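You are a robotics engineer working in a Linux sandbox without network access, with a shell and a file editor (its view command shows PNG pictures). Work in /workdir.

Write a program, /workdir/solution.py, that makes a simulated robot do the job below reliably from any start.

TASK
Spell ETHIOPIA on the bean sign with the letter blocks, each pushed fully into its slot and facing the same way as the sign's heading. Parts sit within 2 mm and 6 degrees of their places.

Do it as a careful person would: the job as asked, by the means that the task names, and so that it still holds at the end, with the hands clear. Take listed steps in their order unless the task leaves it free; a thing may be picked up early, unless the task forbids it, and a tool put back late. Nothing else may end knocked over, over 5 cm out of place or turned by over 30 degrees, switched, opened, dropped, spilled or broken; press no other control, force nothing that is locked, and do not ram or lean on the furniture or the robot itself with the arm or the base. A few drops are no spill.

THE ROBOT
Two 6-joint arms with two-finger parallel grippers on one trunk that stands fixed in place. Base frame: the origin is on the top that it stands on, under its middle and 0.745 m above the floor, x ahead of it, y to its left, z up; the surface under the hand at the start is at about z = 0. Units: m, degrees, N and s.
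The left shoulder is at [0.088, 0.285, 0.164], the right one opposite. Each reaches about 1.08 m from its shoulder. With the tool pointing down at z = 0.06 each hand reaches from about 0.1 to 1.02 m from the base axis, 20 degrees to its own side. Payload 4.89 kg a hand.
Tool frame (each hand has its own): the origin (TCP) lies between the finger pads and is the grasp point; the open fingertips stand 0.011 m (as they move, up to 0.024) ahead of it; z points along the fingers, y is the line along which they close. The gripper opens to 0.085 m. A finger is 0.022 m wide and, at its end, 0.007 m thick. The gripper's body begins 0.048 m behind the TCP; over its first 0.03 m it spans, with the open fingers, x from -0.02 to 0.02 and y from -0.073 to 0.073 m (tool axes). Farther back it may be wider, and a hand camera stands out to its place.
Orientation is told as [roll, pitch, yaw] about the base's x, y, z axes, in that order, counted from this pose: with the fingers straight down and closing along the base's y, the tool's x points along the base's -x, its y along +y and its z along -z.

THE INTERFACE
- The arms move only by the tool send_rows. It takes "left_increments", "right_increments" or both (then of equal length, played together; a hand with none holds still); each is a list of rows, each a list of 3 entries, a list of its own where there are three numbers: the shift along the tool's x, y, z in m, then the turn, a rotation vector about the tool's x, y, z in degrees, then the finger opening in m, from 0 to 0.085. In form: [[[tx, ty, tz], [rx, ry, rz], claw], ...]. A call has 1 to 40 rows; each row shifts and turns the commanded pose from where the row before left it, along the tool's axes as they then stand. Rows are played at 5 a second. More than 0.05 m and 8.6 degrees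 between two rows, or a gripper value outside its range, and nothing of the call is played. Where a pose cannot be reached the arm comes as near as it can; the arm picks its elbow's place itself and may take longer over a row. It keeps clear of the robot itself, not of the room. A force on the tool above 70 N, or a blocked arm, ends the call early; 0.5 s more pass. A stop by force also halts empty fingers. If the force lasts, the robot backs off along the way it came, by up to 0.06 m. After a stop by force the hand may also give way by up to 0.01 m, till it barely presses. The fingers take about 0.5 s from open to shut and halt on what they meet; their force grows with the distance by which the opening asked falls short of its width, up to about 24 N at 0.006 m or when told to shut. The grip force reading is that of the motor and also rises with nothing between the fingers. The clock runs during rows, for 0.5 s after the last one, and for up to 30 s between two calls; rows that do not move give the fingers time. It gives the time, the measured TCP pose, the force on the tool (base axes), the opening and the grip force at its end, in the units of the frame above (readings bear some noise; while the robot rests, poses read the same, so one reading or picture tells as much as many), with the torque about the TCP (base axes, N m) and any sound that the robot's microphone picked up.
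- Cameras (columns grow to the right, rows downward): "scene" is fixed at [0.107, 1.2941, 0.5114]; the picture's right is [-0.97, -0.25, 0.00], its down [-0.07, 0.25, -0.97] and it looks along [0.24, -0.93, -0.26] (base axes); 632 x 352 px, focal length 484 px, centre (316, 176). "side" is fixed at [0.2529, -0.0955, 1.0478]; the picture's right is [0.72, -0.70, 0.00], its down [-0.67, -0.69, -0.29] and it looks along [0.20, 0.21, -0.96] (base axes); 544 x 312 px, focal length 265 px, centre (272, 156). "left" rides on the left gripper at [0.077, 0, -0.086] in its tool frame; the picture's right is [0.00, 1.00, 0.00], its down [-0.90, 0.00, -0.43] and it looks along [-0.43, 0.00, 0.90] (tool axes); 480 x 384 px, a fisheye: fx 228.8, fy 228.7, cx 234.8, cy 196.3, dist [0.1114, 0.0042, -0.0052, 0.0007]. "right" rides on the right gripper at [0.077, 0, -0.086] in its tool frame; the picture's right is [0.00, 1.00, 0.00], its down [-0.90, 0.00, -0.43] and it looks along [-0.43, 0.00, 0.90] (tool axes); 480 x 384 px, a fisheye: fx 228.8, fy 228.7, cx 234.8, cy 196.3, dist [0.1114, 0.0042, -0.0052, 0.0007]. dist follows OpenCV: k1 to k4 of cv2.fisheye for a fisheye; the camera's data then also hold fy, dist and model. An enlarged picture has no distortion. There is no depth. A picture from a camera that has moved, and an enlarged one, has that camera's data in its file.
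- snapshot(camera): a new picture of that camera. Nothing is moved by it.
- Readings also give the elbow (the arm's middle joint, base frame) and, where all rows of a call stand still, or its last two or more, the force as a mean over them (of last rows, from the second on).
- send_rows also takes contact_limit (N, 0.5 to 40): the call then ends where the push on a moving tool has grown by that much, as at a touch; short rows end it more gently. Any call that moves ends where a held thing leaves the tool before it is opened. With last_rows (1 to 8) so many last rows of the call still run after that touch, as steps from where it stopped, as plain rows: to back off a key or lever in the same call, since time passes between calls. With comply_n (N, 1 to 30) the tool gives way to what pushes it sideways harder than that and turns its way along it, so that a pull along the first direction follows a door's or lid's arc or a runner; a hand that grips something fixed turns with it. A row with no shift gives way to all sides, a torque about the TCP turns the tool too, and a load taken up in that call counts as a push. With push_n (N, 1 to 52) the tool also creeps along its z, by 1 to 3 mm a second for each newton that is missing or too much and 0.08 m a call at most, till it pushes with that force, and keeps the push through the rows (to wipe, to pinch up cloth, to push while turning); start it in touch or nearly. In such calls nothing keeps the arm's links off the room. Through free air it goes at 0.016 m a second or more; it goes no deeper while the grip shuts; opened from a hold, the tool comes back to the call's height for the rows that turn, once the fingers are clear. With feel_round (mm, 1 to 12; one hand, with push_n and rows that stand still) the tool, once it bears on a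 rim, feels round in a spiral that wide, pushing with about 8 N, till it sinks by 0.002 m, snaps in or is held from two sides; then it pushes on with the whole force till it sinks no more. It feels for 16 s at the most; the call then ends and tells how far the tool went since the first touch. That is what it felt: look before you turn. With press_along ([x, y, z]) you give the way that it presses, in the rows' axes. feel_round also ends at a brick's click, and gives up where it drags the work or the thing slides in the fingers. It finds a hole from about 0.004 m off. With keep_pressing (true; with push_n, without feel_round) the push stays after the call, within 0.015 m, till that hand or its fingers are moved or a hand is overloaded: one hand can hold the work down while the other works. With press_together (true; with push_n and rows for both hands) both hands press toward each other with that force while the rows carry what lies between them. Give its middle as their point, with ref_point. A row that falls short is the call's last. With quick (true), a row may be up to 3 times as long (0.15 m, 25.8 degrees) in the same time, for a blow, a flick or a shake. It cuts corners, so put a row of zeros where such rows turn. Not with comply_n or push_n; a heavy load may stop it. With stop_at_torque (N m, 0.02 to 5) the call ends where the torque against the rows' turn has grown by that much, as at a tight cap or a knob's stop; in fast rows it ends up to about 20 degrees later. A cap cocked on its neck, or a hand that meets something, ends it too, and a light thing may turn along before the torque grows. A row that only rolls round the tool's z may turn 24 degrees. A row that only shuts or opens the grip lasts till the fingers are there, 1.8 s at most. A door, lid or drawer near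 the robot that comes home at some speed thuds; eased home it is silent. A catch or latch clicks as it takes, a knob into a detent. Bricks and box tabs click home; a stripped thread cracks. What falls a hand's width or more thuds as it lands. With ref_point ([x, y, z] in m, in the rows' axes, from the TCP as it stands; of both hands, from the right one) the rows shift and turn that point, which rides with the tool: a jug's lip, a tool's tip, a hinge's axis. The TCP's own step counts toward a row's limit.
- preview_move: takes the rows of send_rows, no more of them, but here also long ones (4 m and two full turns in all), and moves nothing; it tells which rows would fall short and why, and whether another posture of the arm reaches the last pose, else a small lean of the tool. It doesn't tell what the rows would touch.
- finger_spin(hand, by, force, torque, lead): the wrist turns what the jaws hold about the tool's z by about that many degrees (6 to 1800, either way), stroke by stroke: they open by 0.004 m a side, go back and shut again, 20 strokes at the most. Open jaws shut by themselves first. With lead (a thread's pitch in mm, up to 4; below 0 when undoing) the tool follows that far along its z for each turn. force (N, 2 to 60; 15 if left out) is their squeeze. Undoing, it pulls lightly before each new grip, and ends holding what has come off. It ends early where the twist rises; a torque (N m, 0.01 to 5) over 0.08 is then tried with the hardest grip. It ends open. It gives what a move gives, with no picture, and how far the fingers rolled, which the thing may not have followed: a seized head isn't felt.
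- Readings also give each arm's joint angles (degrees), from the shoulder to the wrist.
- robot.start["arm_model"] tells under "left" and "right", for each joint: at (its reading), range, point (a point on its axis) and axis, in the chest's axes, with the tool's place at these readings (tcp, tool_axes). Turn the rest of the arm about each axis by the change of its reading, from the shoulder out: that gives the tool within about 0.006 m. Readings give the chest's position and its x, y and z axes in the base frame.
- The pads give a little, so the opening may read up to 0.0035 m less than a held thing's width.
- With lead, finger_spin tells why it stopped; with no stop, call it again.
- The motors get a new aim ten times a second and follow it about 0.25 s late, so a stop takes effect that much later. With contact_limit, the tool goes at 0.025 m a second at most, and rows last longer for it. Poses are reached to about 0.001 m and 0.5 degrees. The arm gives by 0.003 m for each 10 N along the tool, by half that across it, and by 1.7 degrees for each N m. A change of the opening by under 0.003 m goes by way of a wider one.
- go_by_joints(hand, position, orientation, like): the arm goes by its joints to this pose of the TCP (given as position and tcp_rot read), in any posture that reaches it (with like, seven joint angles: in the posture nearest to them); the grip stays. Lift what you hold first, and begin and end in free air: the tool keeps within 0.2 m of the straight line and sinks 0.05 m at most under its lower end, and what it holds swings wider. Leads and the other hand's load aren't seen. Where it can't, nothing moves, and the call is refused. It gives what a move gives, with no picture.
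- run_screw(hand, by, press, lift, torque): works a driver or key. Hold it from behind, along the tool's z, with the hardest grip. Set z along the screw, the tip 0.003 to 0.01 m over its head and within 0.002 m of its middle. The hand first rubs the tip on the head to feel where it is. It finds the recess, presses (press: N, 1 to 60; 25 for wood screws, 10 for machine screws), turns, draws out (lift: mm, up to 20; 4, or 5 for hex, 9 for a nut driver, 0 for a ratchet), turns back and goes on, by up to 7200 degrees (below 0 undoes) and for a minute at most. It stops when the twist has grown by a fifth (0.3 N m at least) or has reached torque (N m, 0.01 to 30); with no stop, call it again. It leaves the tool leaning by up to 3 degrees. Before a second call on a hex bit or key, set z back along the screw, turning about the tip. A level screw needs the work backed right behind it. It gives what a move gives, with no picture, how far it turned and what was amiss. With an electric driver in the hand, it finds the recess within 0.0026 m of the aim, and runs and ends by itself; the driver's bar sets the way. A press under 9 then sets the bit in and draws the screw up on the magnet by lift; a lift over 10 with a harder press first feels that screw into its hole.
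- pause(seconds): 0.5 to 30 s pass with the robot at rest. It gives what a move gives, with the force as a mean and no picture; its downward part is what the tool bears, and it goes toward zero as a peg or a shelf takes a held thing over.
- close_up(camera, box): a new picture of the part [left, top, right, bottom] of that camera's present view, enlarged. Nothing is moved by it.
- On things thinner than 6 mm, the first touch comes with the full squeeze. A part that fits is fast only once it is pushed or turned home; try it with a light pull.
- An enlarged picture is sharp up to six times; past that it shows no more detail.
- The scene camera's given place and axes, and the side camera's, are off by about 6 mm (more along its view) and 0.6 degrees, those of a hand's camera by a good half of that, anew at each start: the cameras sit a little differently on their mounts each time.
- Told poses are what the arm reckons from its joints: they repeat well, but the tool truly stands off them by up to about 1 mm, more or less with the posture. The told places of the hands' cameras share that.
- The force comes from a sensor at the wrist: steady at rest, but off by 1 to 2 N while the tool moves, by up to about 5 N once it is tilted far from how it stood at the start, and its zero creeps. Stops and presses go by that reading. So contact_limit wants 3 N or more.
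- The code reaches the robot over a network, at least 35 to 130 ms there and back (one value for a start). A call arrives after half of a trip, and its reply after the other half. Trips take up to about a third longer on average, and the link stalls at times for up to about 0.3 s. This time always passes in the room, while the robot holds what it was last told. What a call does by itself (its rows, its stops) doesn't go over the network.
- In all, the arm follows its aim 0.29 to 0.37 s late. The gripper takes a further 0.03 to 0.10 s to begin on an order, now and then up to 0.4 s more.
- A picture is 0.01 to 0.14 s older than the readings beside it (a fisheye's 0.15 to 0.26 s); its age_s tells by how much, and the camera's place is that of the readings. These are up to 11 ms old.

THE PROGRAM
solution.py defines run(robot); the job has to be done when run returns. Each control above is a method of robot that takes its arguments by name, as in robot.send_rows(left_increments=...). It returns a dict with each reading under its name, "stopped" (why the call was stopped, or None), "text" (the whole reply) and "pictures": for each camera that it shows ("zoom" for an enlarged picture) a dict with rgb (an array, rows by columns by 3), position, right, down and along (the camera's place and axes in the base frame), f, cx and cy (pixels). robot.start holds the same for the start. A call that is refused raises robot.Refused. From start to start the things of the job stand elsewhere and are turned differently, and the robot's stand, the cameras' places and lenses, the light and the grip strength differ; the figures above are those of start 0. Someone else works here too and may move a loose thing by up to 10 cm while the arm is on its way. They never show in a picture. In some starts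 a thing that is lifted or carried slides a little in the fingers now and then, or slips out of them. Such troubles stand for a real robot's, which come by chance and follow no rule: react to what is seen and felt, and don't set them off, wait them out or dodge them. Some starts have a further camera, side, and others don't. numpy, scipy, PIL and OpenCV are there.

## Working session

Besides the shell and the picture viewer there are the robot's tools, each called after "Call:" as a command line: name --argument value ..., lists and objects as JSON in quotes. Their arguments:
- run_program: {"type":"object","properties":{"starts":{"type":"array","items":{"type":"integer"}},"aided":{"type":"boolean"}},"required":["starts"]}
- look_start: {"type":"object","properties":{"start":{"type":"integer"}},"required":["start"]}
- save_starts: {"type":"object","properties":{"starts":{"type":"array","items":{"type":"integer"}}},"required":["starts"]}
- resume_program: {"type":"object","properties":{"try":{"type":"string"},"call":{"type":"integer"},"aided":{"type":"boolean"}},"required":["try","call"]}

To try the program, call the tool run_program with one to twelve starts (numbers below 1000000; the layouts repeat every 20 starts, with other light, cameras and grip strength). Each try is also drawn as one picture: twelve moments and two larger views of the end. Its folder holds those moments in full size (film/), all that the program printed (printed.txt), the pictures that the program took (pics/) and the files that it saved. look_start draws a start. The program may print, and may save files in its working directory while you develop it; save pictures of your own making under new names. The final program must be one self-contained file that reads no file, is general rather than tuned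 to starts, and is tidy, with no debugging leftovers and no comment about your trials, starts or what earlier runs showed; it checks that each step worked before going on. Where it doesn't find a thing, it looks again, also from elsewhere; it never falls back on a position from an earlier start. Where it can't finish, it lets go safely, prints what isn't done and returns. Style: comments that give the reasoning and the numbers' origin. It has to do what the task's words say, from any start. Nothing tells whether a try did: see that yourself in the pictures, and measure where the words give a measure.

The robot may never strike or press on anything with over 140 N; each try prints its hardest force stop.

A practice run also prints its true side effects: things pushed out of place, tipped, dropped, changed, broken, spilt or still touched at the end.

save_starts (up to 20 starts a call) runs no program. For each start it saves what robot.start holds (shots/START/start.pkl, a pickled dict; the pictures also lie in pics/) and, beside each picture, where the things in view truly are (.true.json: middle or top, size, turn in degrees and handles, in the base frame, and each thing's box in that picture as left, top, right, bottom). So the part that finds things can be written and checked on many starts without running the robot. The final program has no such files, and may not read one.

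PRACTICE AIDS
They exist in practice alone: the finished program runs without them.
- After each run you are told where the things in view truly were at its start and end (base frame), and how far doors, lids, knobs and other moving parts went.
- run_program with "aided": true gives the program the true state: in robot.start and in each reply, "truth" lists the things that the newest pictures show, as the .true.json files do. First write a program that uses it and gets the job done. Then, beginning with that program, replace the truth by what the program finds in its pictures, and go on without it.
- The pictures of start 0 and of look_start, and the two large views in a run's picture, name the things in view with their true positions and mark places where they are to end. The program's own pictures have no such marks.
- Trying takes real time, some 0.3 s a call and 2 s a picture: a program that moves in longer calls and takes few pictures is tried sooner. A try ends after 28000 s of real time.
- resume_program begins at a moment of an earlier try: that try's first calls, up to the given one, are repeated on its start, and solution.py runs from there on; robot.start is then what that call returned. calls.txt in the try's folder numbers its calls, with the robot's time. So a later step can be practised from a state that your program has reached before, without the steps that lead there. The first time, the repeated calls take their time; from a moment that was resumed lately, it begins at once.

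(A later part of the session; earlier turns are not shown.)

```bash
    for closing, width, middle, face in [(Y, 0.016, 0 * Z, BODY), (X, 0.036, 0 * Z, BODY),
                                         (Z, 0.058, -0.006 * Z, TENON[1])]:
        for angle, aside, depth in itertools.product(range(0, 360, 15), (0, 0.005, -0.005, 0.012, -0.012),
                                                     (0.018, 0.0135, 0.009)):
            z = rotation(closing, angle)[:3, :3] @ (-Z if closing is not Z else Y)
            x = np.cross(closing, z)
            tips = aside * x + (depth - np.abs(z) @ BODY) * z
            on_pad = tips + pad @ [x, z]
            touching = on_pad[(np.abs(on_pad) <= face).all(axis=1)]
            area = len(touching) * 1.5 ** 2   # mm^2: 400 at the most
            if area < 90:
                continue
            # From the top the block goes straight into a slot. From elsewhere
            # it can be passed on if the pads leave its upper half free.
            way = (SET_DOWN if closing is Z else 0 if z[2] < -0.8
                   else PASSED_ON if z[2] > -0.6 and touching[:, 2].max() < 0.001 else SET_DOWN)
            cost = way + 3 * max(0, 1 - area / 400) + abs((angle + 45) % 90 - 45) / 30 + 0.5 * (closing is not Y)
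            position = middle + tips - tip_ahead(width) * z
            grips += [Grip(pose(position, axes_from(z, side * x)), width, way, cost) for side in (1, -1)]
    return sorted(grips, key=lambda grip: grip.cost)


GRIPS = all_grips()
TOP_GRIPS = [grip for grip in GRIPS if grip.tool[2, 2] < -0.99 and grip.width < 0.02]
RELEASE = 0.012   # the fingers open by this much to let go


def room_to_grip(tool, width, blocks, fixtures):
    """The best opening with which to come down, and the room that it leaves a finger.

    Room is what is less: the gap to the block inside, or to other things
    outside. Fixtures cannot be knocked over, so they count as 2.5 mm further."""
    best = (-np.inf, None)
    for inside in (0.007, 0.005, 0.0035, 0.0025):
        if inside > best[0]:
            opening = round(width + 2 * inside, 4)
            # The tips swing forward as they shut.
            points = apply(backed(tool, tip_ahead(opening) - tip_ahead(width)), gripper_points(opening))
            hard = clearance(points, fixtures)
            room = min(inside, clearance(points, blocks), hard + 0.0025) if hard > 0.001 else -np.inf
            best = max(best, (room, opening), key=lambda option: option[0])
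    return best[::-1]


def between_pads(in_hand, width):
    """A measured pose of a held block, made to agree with the pads that hold it."""
    closing = np.argmax(np.abs(in_hand[1, :3]))
    y = np.eye(3)[closing] * np.sign(in_hand[1, closing])
    z = in_hand[2, :3] - y * (y @ in_hand[2, :3])
    tool = np.linalg.inv(in_hand)
    tool[:3, :3] = axes_from(z, np.cross(y, z))
    tool[closing, 3] = BODY[closing] - width / 2   # off the middle only if the tenon is between them
    return np.linalg.inv(tool)


E
cat > src/f_job.py <<'E'
# --------------------------------------------------------------------------
# The job
# --------------------------------------------------------------------------

# Where the right camera surveys from (the left one opposite): how far behind
# the sign, how far to the left, and the tool's yaw. The first four show the
# slots at three yaws, for the calibration; the rest look back at the blocks.
SURVEY = [(0.06, 0.10, -90), (0.03, -0.07, 0), (0.03, -0.25, 0), (0.06, -0.14, 90),
          (0.27, -0.07, 150), (0.29, -0.25, 160), (0.16, -0.40, 90)]
MOST_SETBACKS = 6    # in a row, with no letter seated in between
MOST_MOVES = 60      # eight if all goes well

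Plan = collections.namedtuple("Plan", "cost block hand grip opening")


class Speller:
    def __init__(self, robot):
        self.rig = Rig(robot)
        self.sign = self.stand = None   # the sign's frame, and the same as read from the robot's side
        self.blocks = []
        self.failed_grips = []
        self.surveys = 0
        # The held block, the hand that has it, its pose in that hand, the pads' distance.
        self.held = self.holder = self.in_hand = self.held_width = None

    # ---- what is known

    @property
    def fixtures(self):
        return placed(self.stand, FIXTURES)

    def neighbours(self, block, place, radius=0.25):
        """The boxes of the other blocks round a place."""
        return boxes_of(other for other in self.blocks
                        if other is not block and np.linalg.norm(other.middle - place) < radius)

    def surroundings(self, block):
        return self.fixtures + self.neighbours(block, block.middle)

    def seat(self, slot):
        return slot_frame(self.sign, slot) @ pose(BODY[2] * Z)

    def seated(self, slot):
        """The block that is in this slot as it should be (2 mm, 6 degrees), or None."""
        return next((block for block in self.blocks if block is not self.held and block.letter == WORD[slot]
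                     and np.all(apart(block.frame, self.seat(slot)) < [0.002, 6])), None)

    def open_slots(self):
        return [slot for slot in range(len(WORD)) if not self.seated(slot)]

    def loose_blocks(self):
        done = [self.seated(slot) for slot in range(len(WORD))]
        return [block for block in self.blocks if block not in done]

    def unfound_letters(self):
        """The letters still needed that no block is known to bear."""
        return (collections.Counter(WORD[slot] for slot in self.open_slots())
                - collections.Counter(block.letter for block in self.loose_blocks()))

    def slots_for(self, block):
        letters = block.letter or self.unfound_letters()
        return [slot for slot in self.open_slots() if WORD[slot] in letters]

    def on_sign(self, block):
        row = placed(self.sign, [box([-0.18, -0.03, 0], [0.18, 0.03, 0.1])])
        return clearance(apply(block.frame, BLOCK_POINTS), row) < 0

    # ---- looking

    def locate_sign(self):
        """Find the sign roughly, which also tells where the wall is."""
        rig = self.rig
        for hand in HANDS:   # a hand may start close to the wall, where it has no room to turn
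            tool = rig.tool(hand)
            rig.move(hand, shifted(tool, [min(0, 0.42 - tool[0, 3]), 0, 0.04 * (tool[2, 3] < 0.45)]))
        for place in ([0.31, 0.04, 0.27], [0.36, -0.12, 0.3], [0.36, 0.2, 0.3], [0.4, 0.04, 0.36]):
            rig.alone("right", pointing_down(place, 0), OPEN)
            self.stand = find_sign(rig.look("right"))
            if self.stand is not None:
                rig.wall = self.stand[0, 3] + WALL_BEHIND_SIGN
                return
        raise Setback("the sign is not in sight")

    def tour(self, stations):
        """Pictures from both hands. Each tour stands a little elsewhere than the last."""
        rig, views = self.rig, []
        elsewhere = 0.025 * heading(137 * self.surveys) * (self.surveys > 0)
        yaw_behind = np.degrees(np.arctan2(self.stand[1, 1], self.stand[0, 1]))
        for hand in sorted(HANDS, key=rig.parked):
            mirror = MIRROR[hand][1]
            for behind, left, yaw in stations:
                eye = apply(self.stand, np.array([-left * mirror, behind, 0.2 - SIGN_TOP])) + elsewhere
                yaw = yaw * mirror + yaw_behind
                tool = pointing_down(eye + CAMERA_ON_TOOL[0, 3] * heading(yaw), yaw)
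                if rig.reaches(hand, tool):
                    rig.alone(hand, tool, OPEN)
                    views.append(rig.look(hand))
        self.surveys += 1
        return views

    def calibrate(self, views):
        """Calibrate both cameras, and bring both arms into the right arm's frame.

        Each arm reckons its place up to 3 mm off, but steadily so."""
        rig = self.rig
        own = {hand: [view for view in views if view.hand == hand] for hand in HANDS}
        fits = {hand: calibrate(own[hand], self.stand) for hand in HANDS}
        self.stand = fits["right"][0]
        for hand, (frame, mount) in fits.items():
            rig.mount[hand], rig.offset[hand] = mount, self.stand[:3, 3] - frame[:3, 3]
            rig.lens[hand].mount = mount
            for view in own[hand]:
                view.offset = rig.offset[hand]
        self.sign = self.stand @ rotation(Z, 0 if heading_is_in_front(views, self.stand) else 180)

    def survey(self):
        """Find all blocks anew, and read what can be read of them."""
        if self.sign is None:
            self.locate_sign()
        views, before = self.tour(SURVEY), self.blocks
        if self.sign is None:
            self.calibrate(views)
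        area = apply(self.stand, 0.1 * Y), (0.24, 0.48)
        self.blocks = resting_blocks(views, *area, self.fixtures)
        self.recognise(views, before)

    def recognise(self, views, before):
        for block in self.blocks:
            for old, turn in itertools.product(before, (0, 180)):
                frame = block.frame @ rotation(Z, turn)
                if old.letter and np.all(apart(frame, old.frame) < [0.003, 6]):   # it has not moved
                    block.frame, block.letter = frame, old.letter
            if not block.letter:
                read_block(block, views, self.surroundings(block))

    def viewpoints(self, frame, boxes):
        """Hands and tool poses with a clear sight of a block's -y face, best first."""
        rig, face = self.rig, face_of(frame)
        letter, whole = plane_grid(face, 0.016, 0.019, 0.008), apply(frame, BLOCK_POINTS[::9])
        eyes = []
        for slant, azimuth in itertools.product(range(20, 100, 15), range(0, 360, 20)):
            sight = np.cos(np.radians(slant)) * Z + np.sin(np.radians(slant)) * heading(azimuth)
            # At 0.24 m the camera is high enough for the fingers to clear all blocks.
            distance = max(0.22, (0.24 - face[2, 3]) / sight[2])
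            eye = face[:3, 3] + distance * sight
            if sight @ face[:3, 2] > 0.3 and distance < 0.34 and not hidden(eye, letter, boxes).any():
                eyes.append((sight @ face[:3, 2] / distance, azimuth, eye))
        hands = [OTHER[self.holder]] if self.held else sorted(HANDS, key=rig.parked)
        other = rig.joints(self.holder) if self.held else PARKED
        for tilt, hand in itertools.product((0, 45), hands):
            for _, azimuth, eye in sorted(eyes, key=lambda option: -option[0]):
                turns = [rotation(heading(azimuth + 90), tilt) @ pointing_down(0 * Z, yaw) for yaw in range(0, 360, 30)]
                tools = [shifted(turn, eye - apply(turn, CAMERA_ON_TOOL[:3, 3])) for turn in turns]
                tools = [tool for tool in tools if rig.lens[hand].sees(rig.as_for_lens(hand, tool, whole)).all()
                         and rig.reaches(hand, tool, other_joints=other, floor=TALLEST)]
                if tools:
                    yield hand, min(tools, key=lambda tool: np.abs(inverse(hand, tool) - rig.joints(hand)).max())

    def close_ups(self, block, frame, count=2):
        """Close-ups of one face of a block, each from another place, taken as asked for."""
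        boxes = self.surroundings(block) + (self.rig.gripper_boxes(self.holder) if self.held else [])
        for hand, tool in itertools.islice(self.viewpoints(frame, boxes), 0, 3 * count, 3):
            (self.rig.travel if self.held else self.rig.alone)(hand, tool, OPEN)
            yield self.rig.look(hand, frame[:3, 3])

    def read(self, block):
        """Look closely at a block's faces till one of them shows its letter."""
        for frame in [block.frame, block.frame @ rotation(Z, 180)][:1 if block.blank else 2]:
            for view in self.close_ups(block, frame):
                boxes = self.surroundings(block)
                fitted, _ = fit_block([view], frame, boxes, [0.001] * 3, [1.5] * 3)
                reading = read_face([view], fitted, boxes)
                if reading == BLANK:
                    block.frame, block.blank = frame @ rotation(Z, 180), True
                    break
                if reading:
                    block.frame, block.letter = frame, reading
                    return

    def see_held(self):
        """Check that the block is still held, and measure how it lies in the hand."""
        rig, hand = self.rig, self.holder
        self.check_grip(hand, self.held_width)
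        tool = rig.tool(hand)
        guess = tool @ self.in_hand
        view = rig.look(hand, guess[:3, 3])
        # It can only slide along the pads and turn between them: a little or a lot.
        fits = [fit_block([view], guess, [], [shift, 0.0005, shift], [0.5, turn, 0.5], tool[:3, :3], 12, 160)
                for shift, turn in ((0.001, 1.5), (0.003, 5), (0.007, 14))]
        frame, score = max(fits, key=lambda fit: fit[1])
        log('held', score, [f[1] for f in fits], apart(frame, guess))  #DEV
        if score < GOOD_FIT:
            raise Setback("the held block is not to be made out")
        self.take(hand, self.held, between_pads(np.linalg.inv(tool) @ frame, self.held_width), self.held_width)

    def see_again(self, block, view):
        """Check that a block is where it was; its place is brought up to date."""
        boxes = self.surroundings(block)
        fits = [fit_block([view], block.frame, boxes, [shift, shift, 0], [0, 0, turn], rounds=10, samples=120)
                for shift, turn in ((0.001, 1.5), (0.008, 10))]
        frame, score = max(fits, key=lambda fit: fit[1])
        log('again', block.letter, [f[1] for f in fits], apart(frame, block.frame))  #DEV
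        if score < 0.45 or np.any(apart(frame, block.frame) > [0.004, 8]):   # one view scores less than many
            raise Setback(f"the block {block.letter or ''} is not where it was")
        return frame

    # ---- planning

    def insertion(self, hand, block, in_hand, width):
        """A slot into which the hand can push the block as it holds it, or None."""
        for slot in self.slots_for(block):
            seat = self.seat(slot)
            tool, others = seat @ np.linalg.inv(in_hand), self.neighbours(block, seat[:3, 3])
            way_down = np.vstack([apply(seat, BLOCK_POINTS) + height * Z for height in (0, 0.05)])
            fingers = apply(tool, gripper_points(round(width + RELEASE, 4)))
            if (lean(tool) < STEEPEST and clearance(way_down, others) > 0.002
                    and clearance(fingers, others + self.fixtures) > 0.003 and self.rig.reaches(hand, tool)):
                return slot
        return None

    def top_grips(self, hand, block):
        """The grips on its top with which this hand could seat the block."""
        return (grip for grip in TOP_GRIPS
                if self.insertion(hand, block, np.linalg.inv(grip.tool), grip.width) is not None)

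    def way_cost(self, block, hand, grip):
        """What the way to the slot costs, if this hand takes the block with this grip."""
        if grip.way == PASSED_ON and any(self.top_grips(OTHER[hand], block)):
            # An unread block may turn out to need the left slots, which the right arm reaches best.
            return PASSED_ON + (not block.letter and hand == "right")
        if grip.way == 0 and block.letter and self.insertion(hand, block, np.linalg.inv(grip.tool), grip.width) is not None:
            return 0
        return SET_DOWN

    def plan(self, blocks, obstacles):
        """The cheapest way to pick up one of these blocks, or None."""
        best, fixtures = Plan(np.inf, None, None, None, None), self.fixtures
        others = {block: boxes_of(other for other in obstacles if other is not block
                                  and np.linalg.norm(other.middle - block.middle) < 0.2) for block in blocks}
        for grip, block in itertools.product(GRIPS, blocks):
            tool = block.frame @ grip.tool
            # An unread block comes late: it may be a spare, or be read once it stands free.
            cost = grip.cost + lean(tool) / 30 + 2 * (not block.letter)
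            if cost >= best.cost or lean(tool) > STEEPEST:
                continue
            opening, room = room_to_grip(tool, grip.width, others[block], fixtures)
            # A block's place is known to 1 mm; 5 mm of room is plenty, 2 mm nearly a set-down's worth.
            cost += 0.5 * max(0, 5 - 1000 * room) ** 2
            cost += 3 * sum(np.all(apart(tool, failed) < [0.008, 20]) for failed in self.failed_grips)
            for hand in HANDS:
                if room > 0.001 and cost < best.cost and self.rig.reaches(hand, tool):
                    whole = cost - grip.way + self.way_cost(block, hand, grip) + 0.3 * self.rig.parked(hand)
                    best = min(best, Plan(whole, block, hand, grip, opening), key=lambda plan: plan.cost)
        return best if best.block else None

    # ---- handling

    def take(self, hand, block, in_hand, width):
        self.held, self.holder, self.in_hand, self.held_width = block, hand, in_hand, width
        block.frame = self.rig.tool(hand) @ in_hand

    def check_grip(self, hand, width):
        """The pads give by up to 3.5 mm; any other width is not the block held as meant."""
        if not -0.004 < self.rig.width(hand) - width < 0.002:
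            raise Setback(f"the {hand} fingers are {self.rig.width(hand) * 1000:.0f} mm apart, not {width * 1000:.0f}")

    def close_on(self, hand, tool, width):
        """Bring the fingers round a block, feeling their way for the last 25 mm, and shut them."""
        self.rig.move(hand, backed(tool, 0.025))
        if self.rig.touch(hand, tool, 5) > 0.003:
            raise Setback(f"the {hand} fingers met something on their way to a block")
        self.rig.fingers(hand, SHUT)
        self.check_grip(hand, width)

    def release(self, hand):
        self.rig.fingers(hand, min(OPEN, self.rig.width(hand) + RELEASE))

    def pick(self, plan):
        rig, (_, block, hand, grip, opening) = self.rig, plan
        rig.alone(hand, backed(block.frame @ grip.tool, 0.05), opening)
        block.frame = self.see_again(block, rig.look(hand))   # someone may have moved it meanwhile
        tool = block.frame @ grip.tool
        try:
            self.close_on(hand, tool, grip.width)
        except Setback:
            self.failed_grips.append(tool)
            if rig.opening[hand] == SHUT:
                rig.fingers(hand, max(opening, min(OPEN, rig.width(hand) + RELEASE)))
            raise
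        self.take(hand, block, between_pads(np.linalg.inv(rig.tool(hand)) @ block.frame, grip.width), grip.width)
        rig.rise(hand)
        self.see_held()

    def meetings(self, grip):
        """Places for the held block at which the other hand can take it with this grip.

        The two hands lean toward each other from their own sides, like a V."""
        rig, giver, taker = self.rig, self.holder, OTHER[self.holder]
        giving = np.linalg.inv(self.in_hand)
        # The nudge settles which way is down when the hands are right opposite.
        own = pose(axes=axes_from(giving[:3, 2] - grip.tool[:3, 2], giving[:3, 2] + grip.tool[:3, 2] + 1e-3 * X))
        places = [np.array([self.stand[0, 3] + behind, left, TRAVEL_HEIGHT + 0.01])
                  for behind in (0.22, 0.16, 0.28) for left in (0, 0.1, -0.1)]
        frames = [pose(place, axes_from(heading(90 + yaw) * MIRROR[giver], -Z)) @ own.T
                  for yaw in (0, 20, -20) for place in places]
        for frame in [rig.tool(giver) @ self.in_hand] * (not rig.parked(taker)) + frames:
            taking, joints = frame @ grip.tool, inverse(giver, frame @ giving)
            if (joints is not None and rig.has_room(giver, joints, floor=TALLEST)
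                    and rig.reaches(taker, taking, other_joints=joints, hands_meet=True)
                    and rig.reaches(taker, backed(taking, 0.1), other_joints=joints)):
                yield frame

    def free_top_grips(self, grips):
        """Those of these grips for which the holding hand leaves 3 mm of room."""
        fingers = finger_boxes(self.held_width) + finger_boxes(self.held_width + RELEASE)
        giver = placed(np.linalg.inv(self.in_hand), fingers + WRIST_BOXES)
        return (grip for grip in grips
                if all(clearance(apply(grip.tool, gripper_points(opening)), giver) > 0.003 for opening in (0.016, 0.036)))

    def go_to_meeting(self, grips):
        """Bring the held block to where it can be taken with one of these grips; returns that."""
        for grip in self.free_top_grips(grips):
            for frame in self.meetings(grip):
                if np.any(apart(frame, self.rig.tool(self.holder) @ self.in_hand) > [0.001, 0.5]):
                    self.rig.alone(self.holder, frame @ np.linalg.inv(self.in_hand))
                self.see_held()
                return grip
        return None

    def pass_on(self):
        """Give the held block to the other hand, which takes its top; False if it cannot."""
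        rig, block, giver, taker = self.rig, self.held, self.holder, OTHER[self.holder]
        if not block.letter:   # it lay on its face, which now looks toward the other hand
            if self.go_to_meeting(TOP_GRIPS):
                self.read(block)
                self.in_hand = np.linalg.inv(rig.tool(giver)) @ block.frame
            if not block.letter:
                return False
        grip = self.go_to_meeting(self.top_grips(taker, block))
        if grip is None:
            return False
        rig.travel(taker, backed(block.frame @ grip.tool, 0.1), 0.036)
        try:
            rig.move(taker, backed(block.frame @ grip.tool, 0.05))
            # The taker goes by its own camera: the arms agree only to a millimetre or two.
            self.see_held()
            frame, score = fit_block([rig.look(taker, block.middle)], block.frame, [], [0.0015] * 3, [0.7] * 3)
            log('taker', score, (frame[:3, 3] - block.middle) * 1000, apart(frame, block.frame))  #DEV
            grip = next(self.free_top_grips(other for other in self.top_grips(taker, block)
                                            if apart(other.tool, grip.tool)[1] < 1), None)
            if score < 0.45 or grip is None:
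                raise Setback("the block cannot be taken as it now lies in the other hand")
            self.close_on(taker, frame @ grip.tool, grip.width)
        except Setback:
            rig.fingers(taker, 0.036)
            rig.move(taker, backed(rig.tool(taker), 0.1))
            raise
        self.take(taker, block, between_pads(np.linalg.inv(rig.tool(taker)) @ frame, grip.width), grip.width)
        self.release(giver)
        rig.move(giver, backed(rig.tool(giver), 0.1))
        rig.park(giver)
        return True

    def push_home(self, tool):
        """Lower the tenon into its slot; whether the block came down to the sign."""
        rig, hand = self.rig, self.holder
        for height in (0.03, 0.016):   # in stages, each mending the last; the tenon is 12 mm long
            rig.move(hand, shifted(tool, height * Z))
        below = shifted(tool, -0.005 * Z)
        rig.touch(hand, below, 8)
        self.check_grip(hand, self.held_width)
        if rig.tool(hand)[2, 3] - tool[2, 3] > 0.007:   # it stands on the rim
            return False
        # It is in. A firmer push overcomes any rubbing; it must end on the sign's top.
        stopped_short = rig.touch(hand, shifted(rig.tool(hand), -0.012 * Z), 12) > 0.001
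        log('home', (rig.tool(hand)[:3, 3] - tool[:3, 3]) * 1000, rig.state[hand + '_ft_force'])  #DEV
        return stopped_short and abs(rig.tool(hand)[2, 3] - tool[2, 3]) < 0.004

    def insert(self):
        """Seat the held block in its slot; False if it cannot be done as it is held."""
        rig, hand, block = self.rig, self.holder, self.held
        # The chamfers forgive 1.5 mm. After a miss the block is measured again; then the aim feels round.
        for aside in [0 * X, 0 * X, Y, -Y, X, -X, 2 * Y, -2 * Y, 2 * X, -2 * X]:
            slot = self.insertion(hand, block, self.in_hand, self.held_width)
            if slot is None:
                return False
            # Behind the row the block shows against the board, not against its like.
            rig.alone(hand, raised(self.seat(slot) @ pose(0.045 * Y) @ np.linalg.inv(self.in_hand)))
            self.see_held()
            if self.insertion(hand, block, self.in_hand, self.held_width) != slot:
                continue
            tool = self.seat(slot) @ pose(0.0015 * aside) @ np.linalg.inv(self.in_hand)
            rig.move(hand, raised(tool))
            if self.push_home(tool):
                self.release(hand)
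                self.held, block.frame = None, self.seat(slot)
                rig.rise(hand)
                self.see_again(block, rig.look(hand))
                return True
            log('miss', (rig.tool(hand)[:3, 3] - tool[:3, 3]) * 1000)  #DEV
            rig.rise(hand)
        raise Setback(f"the {block.letter} does not go into its slot")

    def set_down(self):
        """Put the held block on a free part of the table, upright if the hand can."""
        rig, hand, block = self.rig, self.holder, self.held
        # Behind the board and midway between the arms, both reach it from any side.
        spots = [np.array([self.stand[0, 3] + behind, left, 0]) for behind in (0.25, 0.29)
                 for left in np.arange(-0.24, 0.25, 0.03)]
        spots.sort(key=lambda spot: abs(spot[1]) / 10 - min(0.08, clearance(spot, self.neighbours(block, spot))))
        ways = sorted([(2, 0), (0, 0), (0, 180), (1, 0), (1, 180)], key=lambda way: (way[0] != 2) * STEEPEST / 2 + lean(
            resting_frame(way[0], 0 * Z, 0) @ rotation(Z, way[1]) @ np.linalg.inv(self.in_hand)))
        for (upright, turn), spot, angle in itertools.product(ways, spots, range(0, 360, 45)):
            frame = resting_frame(upright, spot, angle) @ rotation(Z, turn)
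            frame[2, 3] -= apply(frame, BLOCK_POINTS)[:, 2].min()
            tool = frame @ np.linalg.inv(self.in_hand)
            points = np.vstack([apply(frame, BLOCK_POINTS), apply(tool, gripper_points(round(self.held_width + RELEASE, 4)))])
            if (lean(tool) < STEEPEST + 20 and clearance(points, self.fixtures[:-1] + self.neighbours(block, spot)) > 0.015
                    and rig.reaches(hand, tool)):
                rig.alone(hand, shifted(tool, 0.03 * Z))
                rig.touch(hand, shifted(tool, -0.012 * Z), 4)
                self.release(hand)
                self.held, block.frame = None, frame
                rig.rise(hand)
                return
        raise Setback("there is no free place to put the block down")

    def let_go(self):
        """Leave both hands empty and up, without dropping anything."""
        if self.held and self.rig.width(self.holder) > 0.005:
            self.set_down()
        self.held = None
        for hand in HANDS:
            if self.rig.opening[hand] == SHUT:
                self.release(hand)
            self.rig.rise(hand)

    # ---- the whole

    def move_one_block(self):
        """Bring the block that is easiest to take to its slot, or a step nearer to it."""
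        for block in self.loose_blocks():
            if not block.letter and (self.unfound_letters() or self.on_sign(block)):
                self.read(block)
        wanted = [block for block in self.loose_blocks() if self.slots_for(block) or self.on_sign(block)]
        # If blocks lie too close for any clean grip, a finger may brush one that is to be moved anyway.
        plan = self.plan(wanted, self.blocks) or self.plan(wanted, [block for block in self.blocks if block not in wanted])
        if plan is None:
            if self.open_slots():
                raise Setback("no block for the open slots is found that a hand can grip")
            return
        log('PLAN', plan.block.letter, plan.hand, plan.cost, plan.grip.way, plan.grip.width, plan.opening, lean(plan.block.frame @ plan.grip.tool))  #DEV
        self.pick(plan)
        if not ((plan.block.letter and self.insert()) or (self.pass_on() and self.insert())):
            self.set_down()

    def read_back(self):
        """Check from the front that each slot has its letter, fully home and facing the reader."""
        for slot, letter in enumerate(WORD):
            block, seat = self.seated(slot), self.seat(slot)
            for view in self.close_ups(block, seat, 3):
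                boxes = self.surroundings(block)
                frame, score = fit_block([view], seat, boxes, [0.0005, 0.0005, 0.003], [1.5, 1.5, 1], seat[:3, :3])
                reading = read_face([view], frame, boxes)
                log('back', letter, reading, score, (frame[:3, 3] - seat[:3, 3]) * 1000)  #DEV
                if score > 0.45 and reading == letter and np.all(apart(frame, seat) < [0.002, 6]):
                    break
            else:
                block.letter = None
                raise Setback(f"slot {slot + 1} does not show its {letter} as it should")

    def spell(self):
        """Work till the word has been read back, or no more headway is made."""
        surveyed, setbacks, fewest_open = False, 0, len(WORD)
        for _ in range(MOST_MOVES):
            try:
                if not surveyed:
                    self.let_go()
                    self.survey()
                    surveyed = True
                elif self.open_slots():
                    self.move_one_block()
                    if len(self.open_slots()) < fewest_open:
                        setbacks, fewest_open = 0, len(self.open_slots())
                else:
                    self.read_back()
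                    return True
            except Setback as setback:
                print("Looking again:", setback)
                surveyed, setbacks = False, setbacks + 1
                if setbacks > MOST_SETBACKS:
                    break
        return False

    def withdraw(self):
        try:
            self.let_go()
            for hand in HANDS:
                self.rig.park(hand)
        except Setback as setback:
            print("The hands could not be drawn back:", setback)


def run(robot):
    speller = Speller(robot)
    done = speller.spell()
    speller.withdraw()
    if done:
        print(f"{WORD} is spelt and has been read back from the sign.")
    elif speller.sign is None:
        print("Not done: the sign was not found.")
    else:
        missing = ", ".join(f"{WORD[slot]} in slot {slot + 1}" for slot in speller.open_slots())
        print("Not done:", missing or "the word could not be read back from the sign")
E
sed -i "/print(' ends'/d; /print(f' {score/d; /print('back'/d" src/c2_sign.py src/c3_blocks.py
cat > src/z_dev.py <<'E'


# ---------------- development harness (not in the final program)
import pickle, time, traceback
_LOG=[]; _R=[None]
def _fmt(a):
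    if isinstance(a,(list,tuple,np.ndarray)): return '['+' '.join(_fmt(x) for x in a)+']'
    if isinstance(a,(float,np.floating)): return f'{a:.4f}' if 0<abs(a)<0.05 else f'{a:.2f}'
    return str(a)
def log(*a):
    r=_R[0]; _LOG.append(f"{r.t if r else 0:6.1f} #{len(r.calls) if r else 0} "+' '.join(_fmt(x) for x in a))
class _Recorder:
    def __init__(s,robot): s.r=robot; s.start=robot.start; s.Refused=robot.Refused; s.calls=[]; s.t=0; s.truth=None
    def __getattr__(s,name):
        def f(**k):
            r=getattr(s.r,name)(**k); s.t=r.get('t',s.t)
            s.calls.append((name,k,{**r,'pictures':{c:{a:b for a,b in p.items() if a!='rgb'} for c,p in r.get('pictures',{}).items()}}))
            if r.get('stopped') and 'contact_limit' not in k: log('STOPPED',r['stopped'])
            for l in r.get('text','').split('\n'):
                if 'sound' in l.lower() or 'heard' in l.lower(): log('SOUND',l[:100])
            return r
        return f
_run=run; _print=print
def print(*a,**k):
    log('PRINT',*a); _print(*[str(x)[:90] for x in a],**k)
def run(robot):
    r=_R[0]=_Recorder(robot); t0=time.time()
    try: _run(r)
    except Exception: _print(traceback.format_exc()[-700:])
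    _print('real',round(time.time()-t0),'cpu',round(time.process_time()))
    open('dev.txt','w').write('\n'.join(_LOG)+'\n'); pickle.dump(r.calls,open('calls.pkl','wb'))
E
cat > dev/build.sh <<'E'
#!/bin/bash
# usage: build.sh [extra parts]   (development build)
cd /workdir; cat src/a_head.py src/b_arms.py src/c*.py src/d_rig.py src/e_grips.py src/f_job.py src/z_dev.py "$@" > solution.py
E
dev/build.sh; time python -c "
import solution as S, collections
print(len(S.GRIPS),len(S.TOP_GRIPS),collections.Counter((g.width,g.way) for g in S.GRIPS),len(S.gripper_points(0.03)),len(S.BLOCK_POINTS))"
```

```text
1196 30 Counter({(0.016, 6): 240, (0.036, 6): 208, (0.016, 3): 206, (0.036, 3): 170, (0.058, 6): 140, (0.016, 0): 130, (0.036, 0): 102}) 1824 324
real	0m0.642s
user	0m0.648s
sys	0m0.071s
```

Call:
run_program --starts '[0,21]' --aided true

```text
start 0: the program ran to its end; ended at 1734 s after 1068 calls; force stops 0; side effects: none; picture: runs/008_start0/film.png
truly, at the start (base frame, m): letter e block middle [0.517, -0.028, 0.018], turned 50.0 degrees; letter t block middle [0.514, 0.076, 0.018], turned -25.0 degrees; letter h block middle [0.504, 0.26, 0.008], turned -75.0 degrees; letter i block middle [0.348, 0.128, 0.041], turned 161.0 degrees; letter o block middle [0.347, 0.174, 0.041], turned 112.0 degrees; letter p block middle [0.359, 0.307, 0.041], turned 140.0 degrees; letter i block middle [0.515, -0.098, 0.008], turned 101.0 degrees; letter a block middle [0.522, 0.154, 0.008], turned 77.0 degrees; letter c block middle [0.405, -0.136, 0.045], turned -90.0 degrees; letter l block middle [0.405, -0.228, 0.045], turned -90.0 degrees; letter n block middle [0.405, 0.048, 0.045], turned -90.0 degrees; letter k block middle [0.405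, 0.186, 0.045], turned -90.0 degrees
truly, at the end (base frame, m): letter e block middle [0.275, 0.175, 0.074], turned -90.0 degrees; letter t block middle [0.275, 0.132, 0.074], turned -90.0 degrees; letter h block middle [0.276, 0.09, 0.074], turned -90.0 degrees; letter i block middle [0.275, 0.046, 0.074], turned -90.0 degrees; letter o block middle [0.275, 0.003, 0.074], turned -90.0 degrees; letter p block middle [0.275, -0.039, 0.074], turned -90.0 degrees; letter i block middle [0.521, -0.002, 0.008], turned 90.0 degrees; letter a block middle [0.52, -0.121, 0.008], turned 90.0 degrees
Looking again: the O does not go into its slot
Looking again: the held block is not to be made out
Looking again: the P does not go into its slot
Looking again: the held block is not to be made out
Looking again: the held block is not to be made out
Looking again: the held block is not to be made out
Looking again: the block cannot be taken as it now lies in the other hand
Looking again: the H does not go into its slot
Looking again: the held block is not to be made out
Looking again: the held block is not to be made out
Looking again: the held block is not to be made out
Looking again: the held block is not to be made out
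Looking again: the held block is not to be made out
Looking again: the held block is not to be made out
Looking again: the held block is not to be made out
Not done: I in slot 7, A in slot 8
real 2244 cpu 145

start 21: the program ran to its end; ended at 1469 s after 851 calls; force stops 0; side effects: none; picture: runs/008_start21/film.png
truly, at the start (base frame, m): letter e block middle [0.444, -0.076, 0.041], turned -116.0 degrees; letter t block middle [0.473, 0.068, 0.029], turned -11.0 degrees; letter h block middle [0.408, 0.322, 0.029], turned 50.0 degrees; letter i block middle [0.349, -0.182, 0.041], turned -63.0 degrees; letter o block middle [0.49, -0.196, 0.029], turned 127.0 degrees; letter p block middle [0.343, 0.192, 0.041], turned 48.0 degrees; letter i block middle [0.496, -0.236, 0.008], turned -67.0 degrees; letter a block middle [0.496, 0.213, 0.029], turned -99.0 degrees; letter l block middle [0.405, -0.278, 0.045], turned -90.0 degrees; letter k block middle [0.405, 0.136, 0.045], turned -90.0 degrees; letter c block middle [0.405, -0.186, 0.045], turned -90.0 degrees; letter n block middle [0.405, -0.002, 0.045], turned -90.0 degrees; green parts board middle [0.335, -0.025, 0.014], turned -90.0 degrees
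truly, at the end (base frame, m): letter e block middle [0.275, 0.125, 0.074], turned -90.0 degrees; letter t block middle [0.275, 0.082, 0.074], turned -90.0 degrees; letter h block middle [0.275, 0.04, 0.074], turned -90.0 degrees; letter i block middle [0.275, -0.003, 0.074], turned -90.0 degrees; letter o block middle [0.275, -0.047, 0.074], turned -90.0 degrees; letter p block middle [0.521, -0.001, 0.008], turned 91.0 degrees; letter i block middle [0.275, -0.133, 0.074], turned -90.0 degrees; letter a block middle [0.275, -0.176, 0.074], turned -90.0 degrees
Looking again: stopped in row 9 (left hand): the held thing left the tool; the commanded pose is now the 
Looking again: the held block is not to be made out
Looking again: the held block is not to be made out
Looking again: the held block is not to be made out
Looking again: the held block is not to be made out
Looking again: the held block is not to be made out
Looking again: the held block is not to be made out
Looking again: the held block is not to be made out
Looking again: the held block is not to be made out
Looking again: the held block is not to be made out
Looking again: the held block is not to be made out
Looking again: stopped in row 7 (left hand): the held thing left the tool; the commanded pose is now the 
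Looking again: the held block is not to be made out
Looking again: the held block is not to be made out
Looking again: the held block is not to be made out
Not done: P in slot 6
real 1810 cpu 136
```

```bash
cd /workdir && head -75 runs/008_start0/dev.txt | cut -c1-150
```

```text
  56.3 #34 PLAN O left 0.00 0 0.0160 0.0300 0.00
  70.5 #36 again O [0.57 0.57] [0.0002 0.10]
  76.5 #41 held 0.53 [0.53 0.52 0.43] [0.0012 1.38]
  83.0 #43 held 0.58 [0.58 0.58 0.58] [0.0025 2.70]
  88.2 #47 miss [-0.56 -0.35 11.25]
  90.9 #50 held 0.57 [0.56 0.56 0.57] [0.0019 1.61]
  96.0 #54 miss [-0.36 -0.26 11.08]
  98.7 #57 held 0.57 [0.57 0.57 0.57] [0.0014 3.03]
 103.8 #61 miss [-0.56 0.13 12.38]
 106.5 #64 held 0.58 [0.58 0.58 0.57] [0.0015 2.91]
 111.8 #68 miss [0.54 0.32 10.74]
 114.5 #71 held 0.58 [0.58 0.57 0.57] [0.0013 3.02]
 119.5 #75 miss [0.34 0.52 11.85]
 122.2 #78 held 0.57 [0.57 0.57 0.57] [0.0016 3.07]
 127.3 #82 miss [0.74 -0.75 12.24]
 130.1 #85 held 0.59 [0.59 0.58 0.57] [0.0017 2.87]
 135.1 #89 miss [0.24 0.0105 13.00]
 137.8 #92 held 0.57 [0.57 0.56 0.56] [0.0015 2.94]
 143.1 #96 miss [0.44 0.58 10.34]
 145.8 #99 held 0.56 [0.56 0.56 0.55] [0.0015 2.82]
 150.9 #103 miss [0.44 0.70 12.63]
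 153.6 #106 held 0.57 [0.57 0.57 0.56] [0.0016 3.22]
 158.8 #110 miss [-0.56 -0.53 11.72]
 160.3 #111 PRINT Looking again: the O does not go into its slot
 214.6 #144 PLAN I right 0.00 0 0.0160 0.0300 0.00
 226.3 #146 again I [0.64 0.64] [0.0005 3.74]
 232.3 #151 held 0.52 [0.52 0.52 0.38] [0.0020 1.66]
 239.8 #153 held 0.63 [0.63 0.63 0.50] [0.0028 2.72]
 246.6 #158 home [0.0381 0.64 0.39] [-0.30 0.20 0.60]
 249.2 #161 again I [0.67 0.67] [0.0002 0.10]
 249.2 #161 PLAN O right 0.0000 0 0.0160 0.0300 0.0000
 253.0 #163 again O [0.58 0.58] [0.0003 0.47]
 259.6 #168 held 0.49 [0.49 0.47 0.39] [0.0024 4.68]
 259.6 #168 PRINT Looking again: the held block is not to be made out
 311.7 #201 PLAN P left 0.00 0 0.0160 0.0300 0.00
 325.1 #203 again P [0.58 0.58] [0.0010 2.12]
 331.3 #208 held 0.59 [0.59 0.59 0.52] [0.0008 1.02]
 338.4 #210 held 0.59 [0.58 0.59 0.58] [0.0028 2.61]
 343.6 #214 miss [-0.85 -0.25 10.37]
 346.3 #217 held 0.59 [0.58 0.59 0.59] [0.0017 2.91]
 351.5 #221 miss [-0.85 -0.31 10.66]
 354.3 #224 held 0.60 [0.60 0.60 0.59] [0.0020 2.78]
 359.3 #228 miss [0.05 -0.19 12.44]
 362.0 #231 held 0.60 [0.60 0.58 0.59] [0.0019 2.18]
 367.2 #235 miss [0.05 0.31 10.28]
 369.9 #238 held 0.59 [0.59 0.59 0.59] [0.0015 2.79]
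 375.2 #242 miss [0.35 -0.22 11.90]
 378.0 #245 held 0.60 [0.59 0.60 0.59] [0.0016 2.65]
 383.2 #249 miss [-0.55 0.0362 10.53]
 386.0 #252 held 0.60 [0.60 0.59 0.59] [0.0015 2.91]
 391.0 #256 miss [0.15 0.29 12.35]
 393.7 #259 held 0.59 [0.59 0.58 0.58] [0.0021 0.71]
 399.0 #263 miss [0.75 0.0281 10.50]
 401.8 #266 held 0.59 [0.59 0.59 0.59] [0.0025 0.70]
 406.8 #270 miss [-0.65 0.34 13.21]
 409.5 #273 held 0.60 [0.60 0.59 0.59] [0.0019 3.08]
 414.6 #277 miss [-0.35 -0.51 11.15]
 416.1 #278 PRINT Looking again: the P does not go into its slot
 470.6 #311 PLAN O right 0.00 0 0.0160 0.0300 0.00
 482.0 #313 again O [0.57 0.57] [0.0002 0.31]
 488.2 #318 held 0.47 [0.47 0.43 0.28] [0.0013 2.11]
 488.2 #318 PRINT Looking again: the held block is not to be made out
 540.8 #351 PLAN P left 0.00 0 0.0160 0.0300 0.00
 552.2 #353 again P [0.52 0.52] [0.0008 1.77]
 558.5 #358 held 0.50 [0.50 0.48 0.36] [0.0011 1.67]
 558.5 #358 PRINT Looking again: the held block is not to be made out
 611.0 #391 PLAN P right 0.00 0 0.0160 0.0300 0.00
 622.3 #393 again P [0.57 0.57] [0.0004 1.36]
 628.5 #398 held 0.54 [0.54 0.54 0.44] [0.0008 1.21]
 632.2 #400 held 0.61 [0.61 0.60 0.50] [0.0011 2.81]
 639.0 #405 home [-0.24 0.08 -0.66] [0.70 -0.40 0.10]
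 642.0 #408 again P [0.65 0.65] [0.0003 0.23]
 642.0 #408 PLAN O right 0.0000 0 0.0160 0.0300 0.0000
 645.9 #410 again O [0.57 0.56] [0.0006 0.84]
 652.1 #415 held 0.49 [0.49 0.46 0.42] [0.0019 1.24]
```

```bash
cd /workdir && head -70 runs/008_start21/dev.txt | cut -c1-170; ls runs/008_start0/pics | sed -n 36,56p | tr '\n' ' '
```

```text
  68.6 #36 PLAN I left 0.00 0 0.0160 0.0300 0.00
  72.3 #39 again I [0.67 0.67] [0.0007 0.88]
  78.5 #44 held 0.57 [0.56 0.57 0.40] [0.0021 2.47]
  80.8 #46 held 0.60 [0.60 0.60 0.48] [0.0016 0.62]
  86.2 #50 miss [0.43 0.32 9.24]
  89.2 #53 held 0.61 [0.61 0.61 0.50] [0.0004 1.17]
  94.6 #57 miss [0.43 0.50 9.17]
  97.6 #60 held 0.61 [0.61 0.61 0.60] [0.0002 0.56]
 102.8 #64 miss [0.13 -0.57 10.36]
 105.6 #67 held 0.61 [0.61 0.61 0.58] [0.0003 0.56]
 110.9 #71 miss [1.23 0.29 10.48]
 113.9 #74 held 0.61 [0.61 0.61 0.58] [0.0004 1.02]
 119.3 #78 miss [0.33 0.79 10.38]
 122.1 #81 held 0.60 [0.60 0.60 0.51] [0.0006 1.13]
 129.1 #86 home [0.73 -1.06 0.05] [-0.50 -2.60 -0.20]
 131.7 #89 again I [0.66 0.66] [0.0009 0.13]
 131.7 #89 PLAN P left 0.00 0 0.0160 0.0300 0.00
 136.8 #91 again P [0.61 0.61] [0.0006 0.29]
 142.9 #96 held 0.54 [0.53 0.54 0.44] [0.0019 0.39]
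 145.5 #97 STOPPED stopped in row 9 (left hand): the held thing left the tool; the commanded pose is now the measured one
 145.5 #97 SOUND heard: thud
 145.5 #97 PRINT Looking again: stopped in row 9 (left hand): the held thing left the tool; the commanded pose is now the measured one
 191.9 #127 PLAN T right 0.00 0 0.0160 0.0300 0.00
 203.8 #129 again T [0.57 0.57] [0.0007 1.62]
 210.1 #134 held 0.52 [0.52 0.52 0.43] [0.0023 1.12]
 213.4 #136 held 0.61 [0.61 0.61 0.61] [0.0024 0.64]
 220.4 #141 home [0.73 0.70 0.31] [0.00 0.10 1.70]
 223.1 #144 again T [0.64 0.64] [0.0006 0.09]
 223.1 #144 PLAN A right 0.00 0 0.0160 0.0300 0.00
 225.9 #146 again A [0.50 0.50] [0.0012 0.10]
 232.3 #151 held 0.52 [0.52 0.47 0.47] [0.0003 1.05]
 232.3 #151 PRINT Looking again: the held block is not to be made out
 288.0 #184 PLAN E left 0.00 0 0.0160 0.0300 0.00
 298.6 #186 again E [0.64 0.64] [0.0015 0.59]
 304.8 #191 held 0.58 [0.58 0.58 0.57] [0.0009 1.53]
 307.2 #193 held 0.59 [0.59 0.56 0.54] [0.0007 0.74]
 312.8 #197 miss [0.58 0.35 8.61]
 315.8 #200 held 0.58 [0.58 0.58 0.56] [0.0005 2.65]
 322.8 #205 home [0.58 -0.20 -0.71] [-0.50 -0.30 0.50]
 325.4 #208 again E [0.65 0.65] [0.0005 0.0256]
 325.4 #208 PLAN A left 0.00 0 0.0160 0.0300 0.00
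 329.3 #210 again A [0.52 0.52] [0.0012 0.42]
 335.7 #215 held 0.46 [0.46 0.45 0.42] [0.0012 2.83]
 335.7 #215 PRINT Looking again: the held block is not to be made out
 388.9 #248 PLAN A right 0.00 0 0.0160 0.0300 0.00
 399.8 #250 again A [0.54 0.54] [0.0010 1.03]
 406.2 #255 held 0.52 [0.52 0.50 0.49] [0.0031 1.24]
 409.9 #257 held 0.58 [0.58 0.58 0.58] [0.0010 2.11]
 415.2 #261 miss [0.52 0.35 12.34]
 418.0 #264 held 0.59 [0.59 0.59 0.52] [0.0032 0.52]
 423.5 #268 miss [0.42 1.16 9.34]
 426.3 #271 held 0.60 [0.60 0.59 0.59] [0.0004 0.32]
 431.9 #275 miss [-0.38 0.58 9.52]
 434.7 #278 held 0.59 [0.59 0.59 0.52] [0.0006 0.30]
 441.7 #283 home [0.92 0.0279 -0.24] [1.60 -0.50 1.40]
 444.3 #286 again A [0.64 0.64] [0.0008 0.10]
 444.3 #286 PLAN O right 0.0000 0 0.0160 0.0300 0.0000
 451.4 #288 again O [0.60 0.60] [0.0008 0.69]
 457.7 #293 held 0.51 [0.51 0.51 0.45] [0.0004 0.76]
 457.7 #293 PRINT Looking again: the held block is not to be made out
 513.5 #326 PLAN H left 0.00 0 0.0160 0.0300 0.00
 527.0 #328 again H [0.48 0.48] [0.0010 1.11]
 533.3 #333 held 0.55 [0.55 0.54 0.41] [0.0010 1.49]
 538.2 #335 held 0.58 [0.58 0.58 0.58] [0.0031 2.49]
 543.5 #339 miss [0.65 0.56 10.35]
 546.3 #342 held 0.59 [0.59 0.59 0.59] [0.0004 0.70]
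 551.6 #346 miss [0.65 0.31 10.25]
 554.4 #349 held 0.59 [0.59 0.59 0.59] [0.0051 2.28]
 559.8 #353 miss [-0.05 0.46 10.54]
 562.6 #356 held 0.60 [0.60 0.60 0.60] [0.0005 0.38]
040_left.png 043_left.json 043_left.png 046_left.json 046_left.png 052_zoom.json 052_zoom.png 055_zoom.json 055_zoom.png 063_zoom.json 063_zoom.png 072_zoom.json 072_zoom.png 080_zoom.json 080_zoom.png 088_zoom.json 088_zoom.png 096_zoom.json 096_zoom.png 1003_zoom.json 1003_zoom.png 
```

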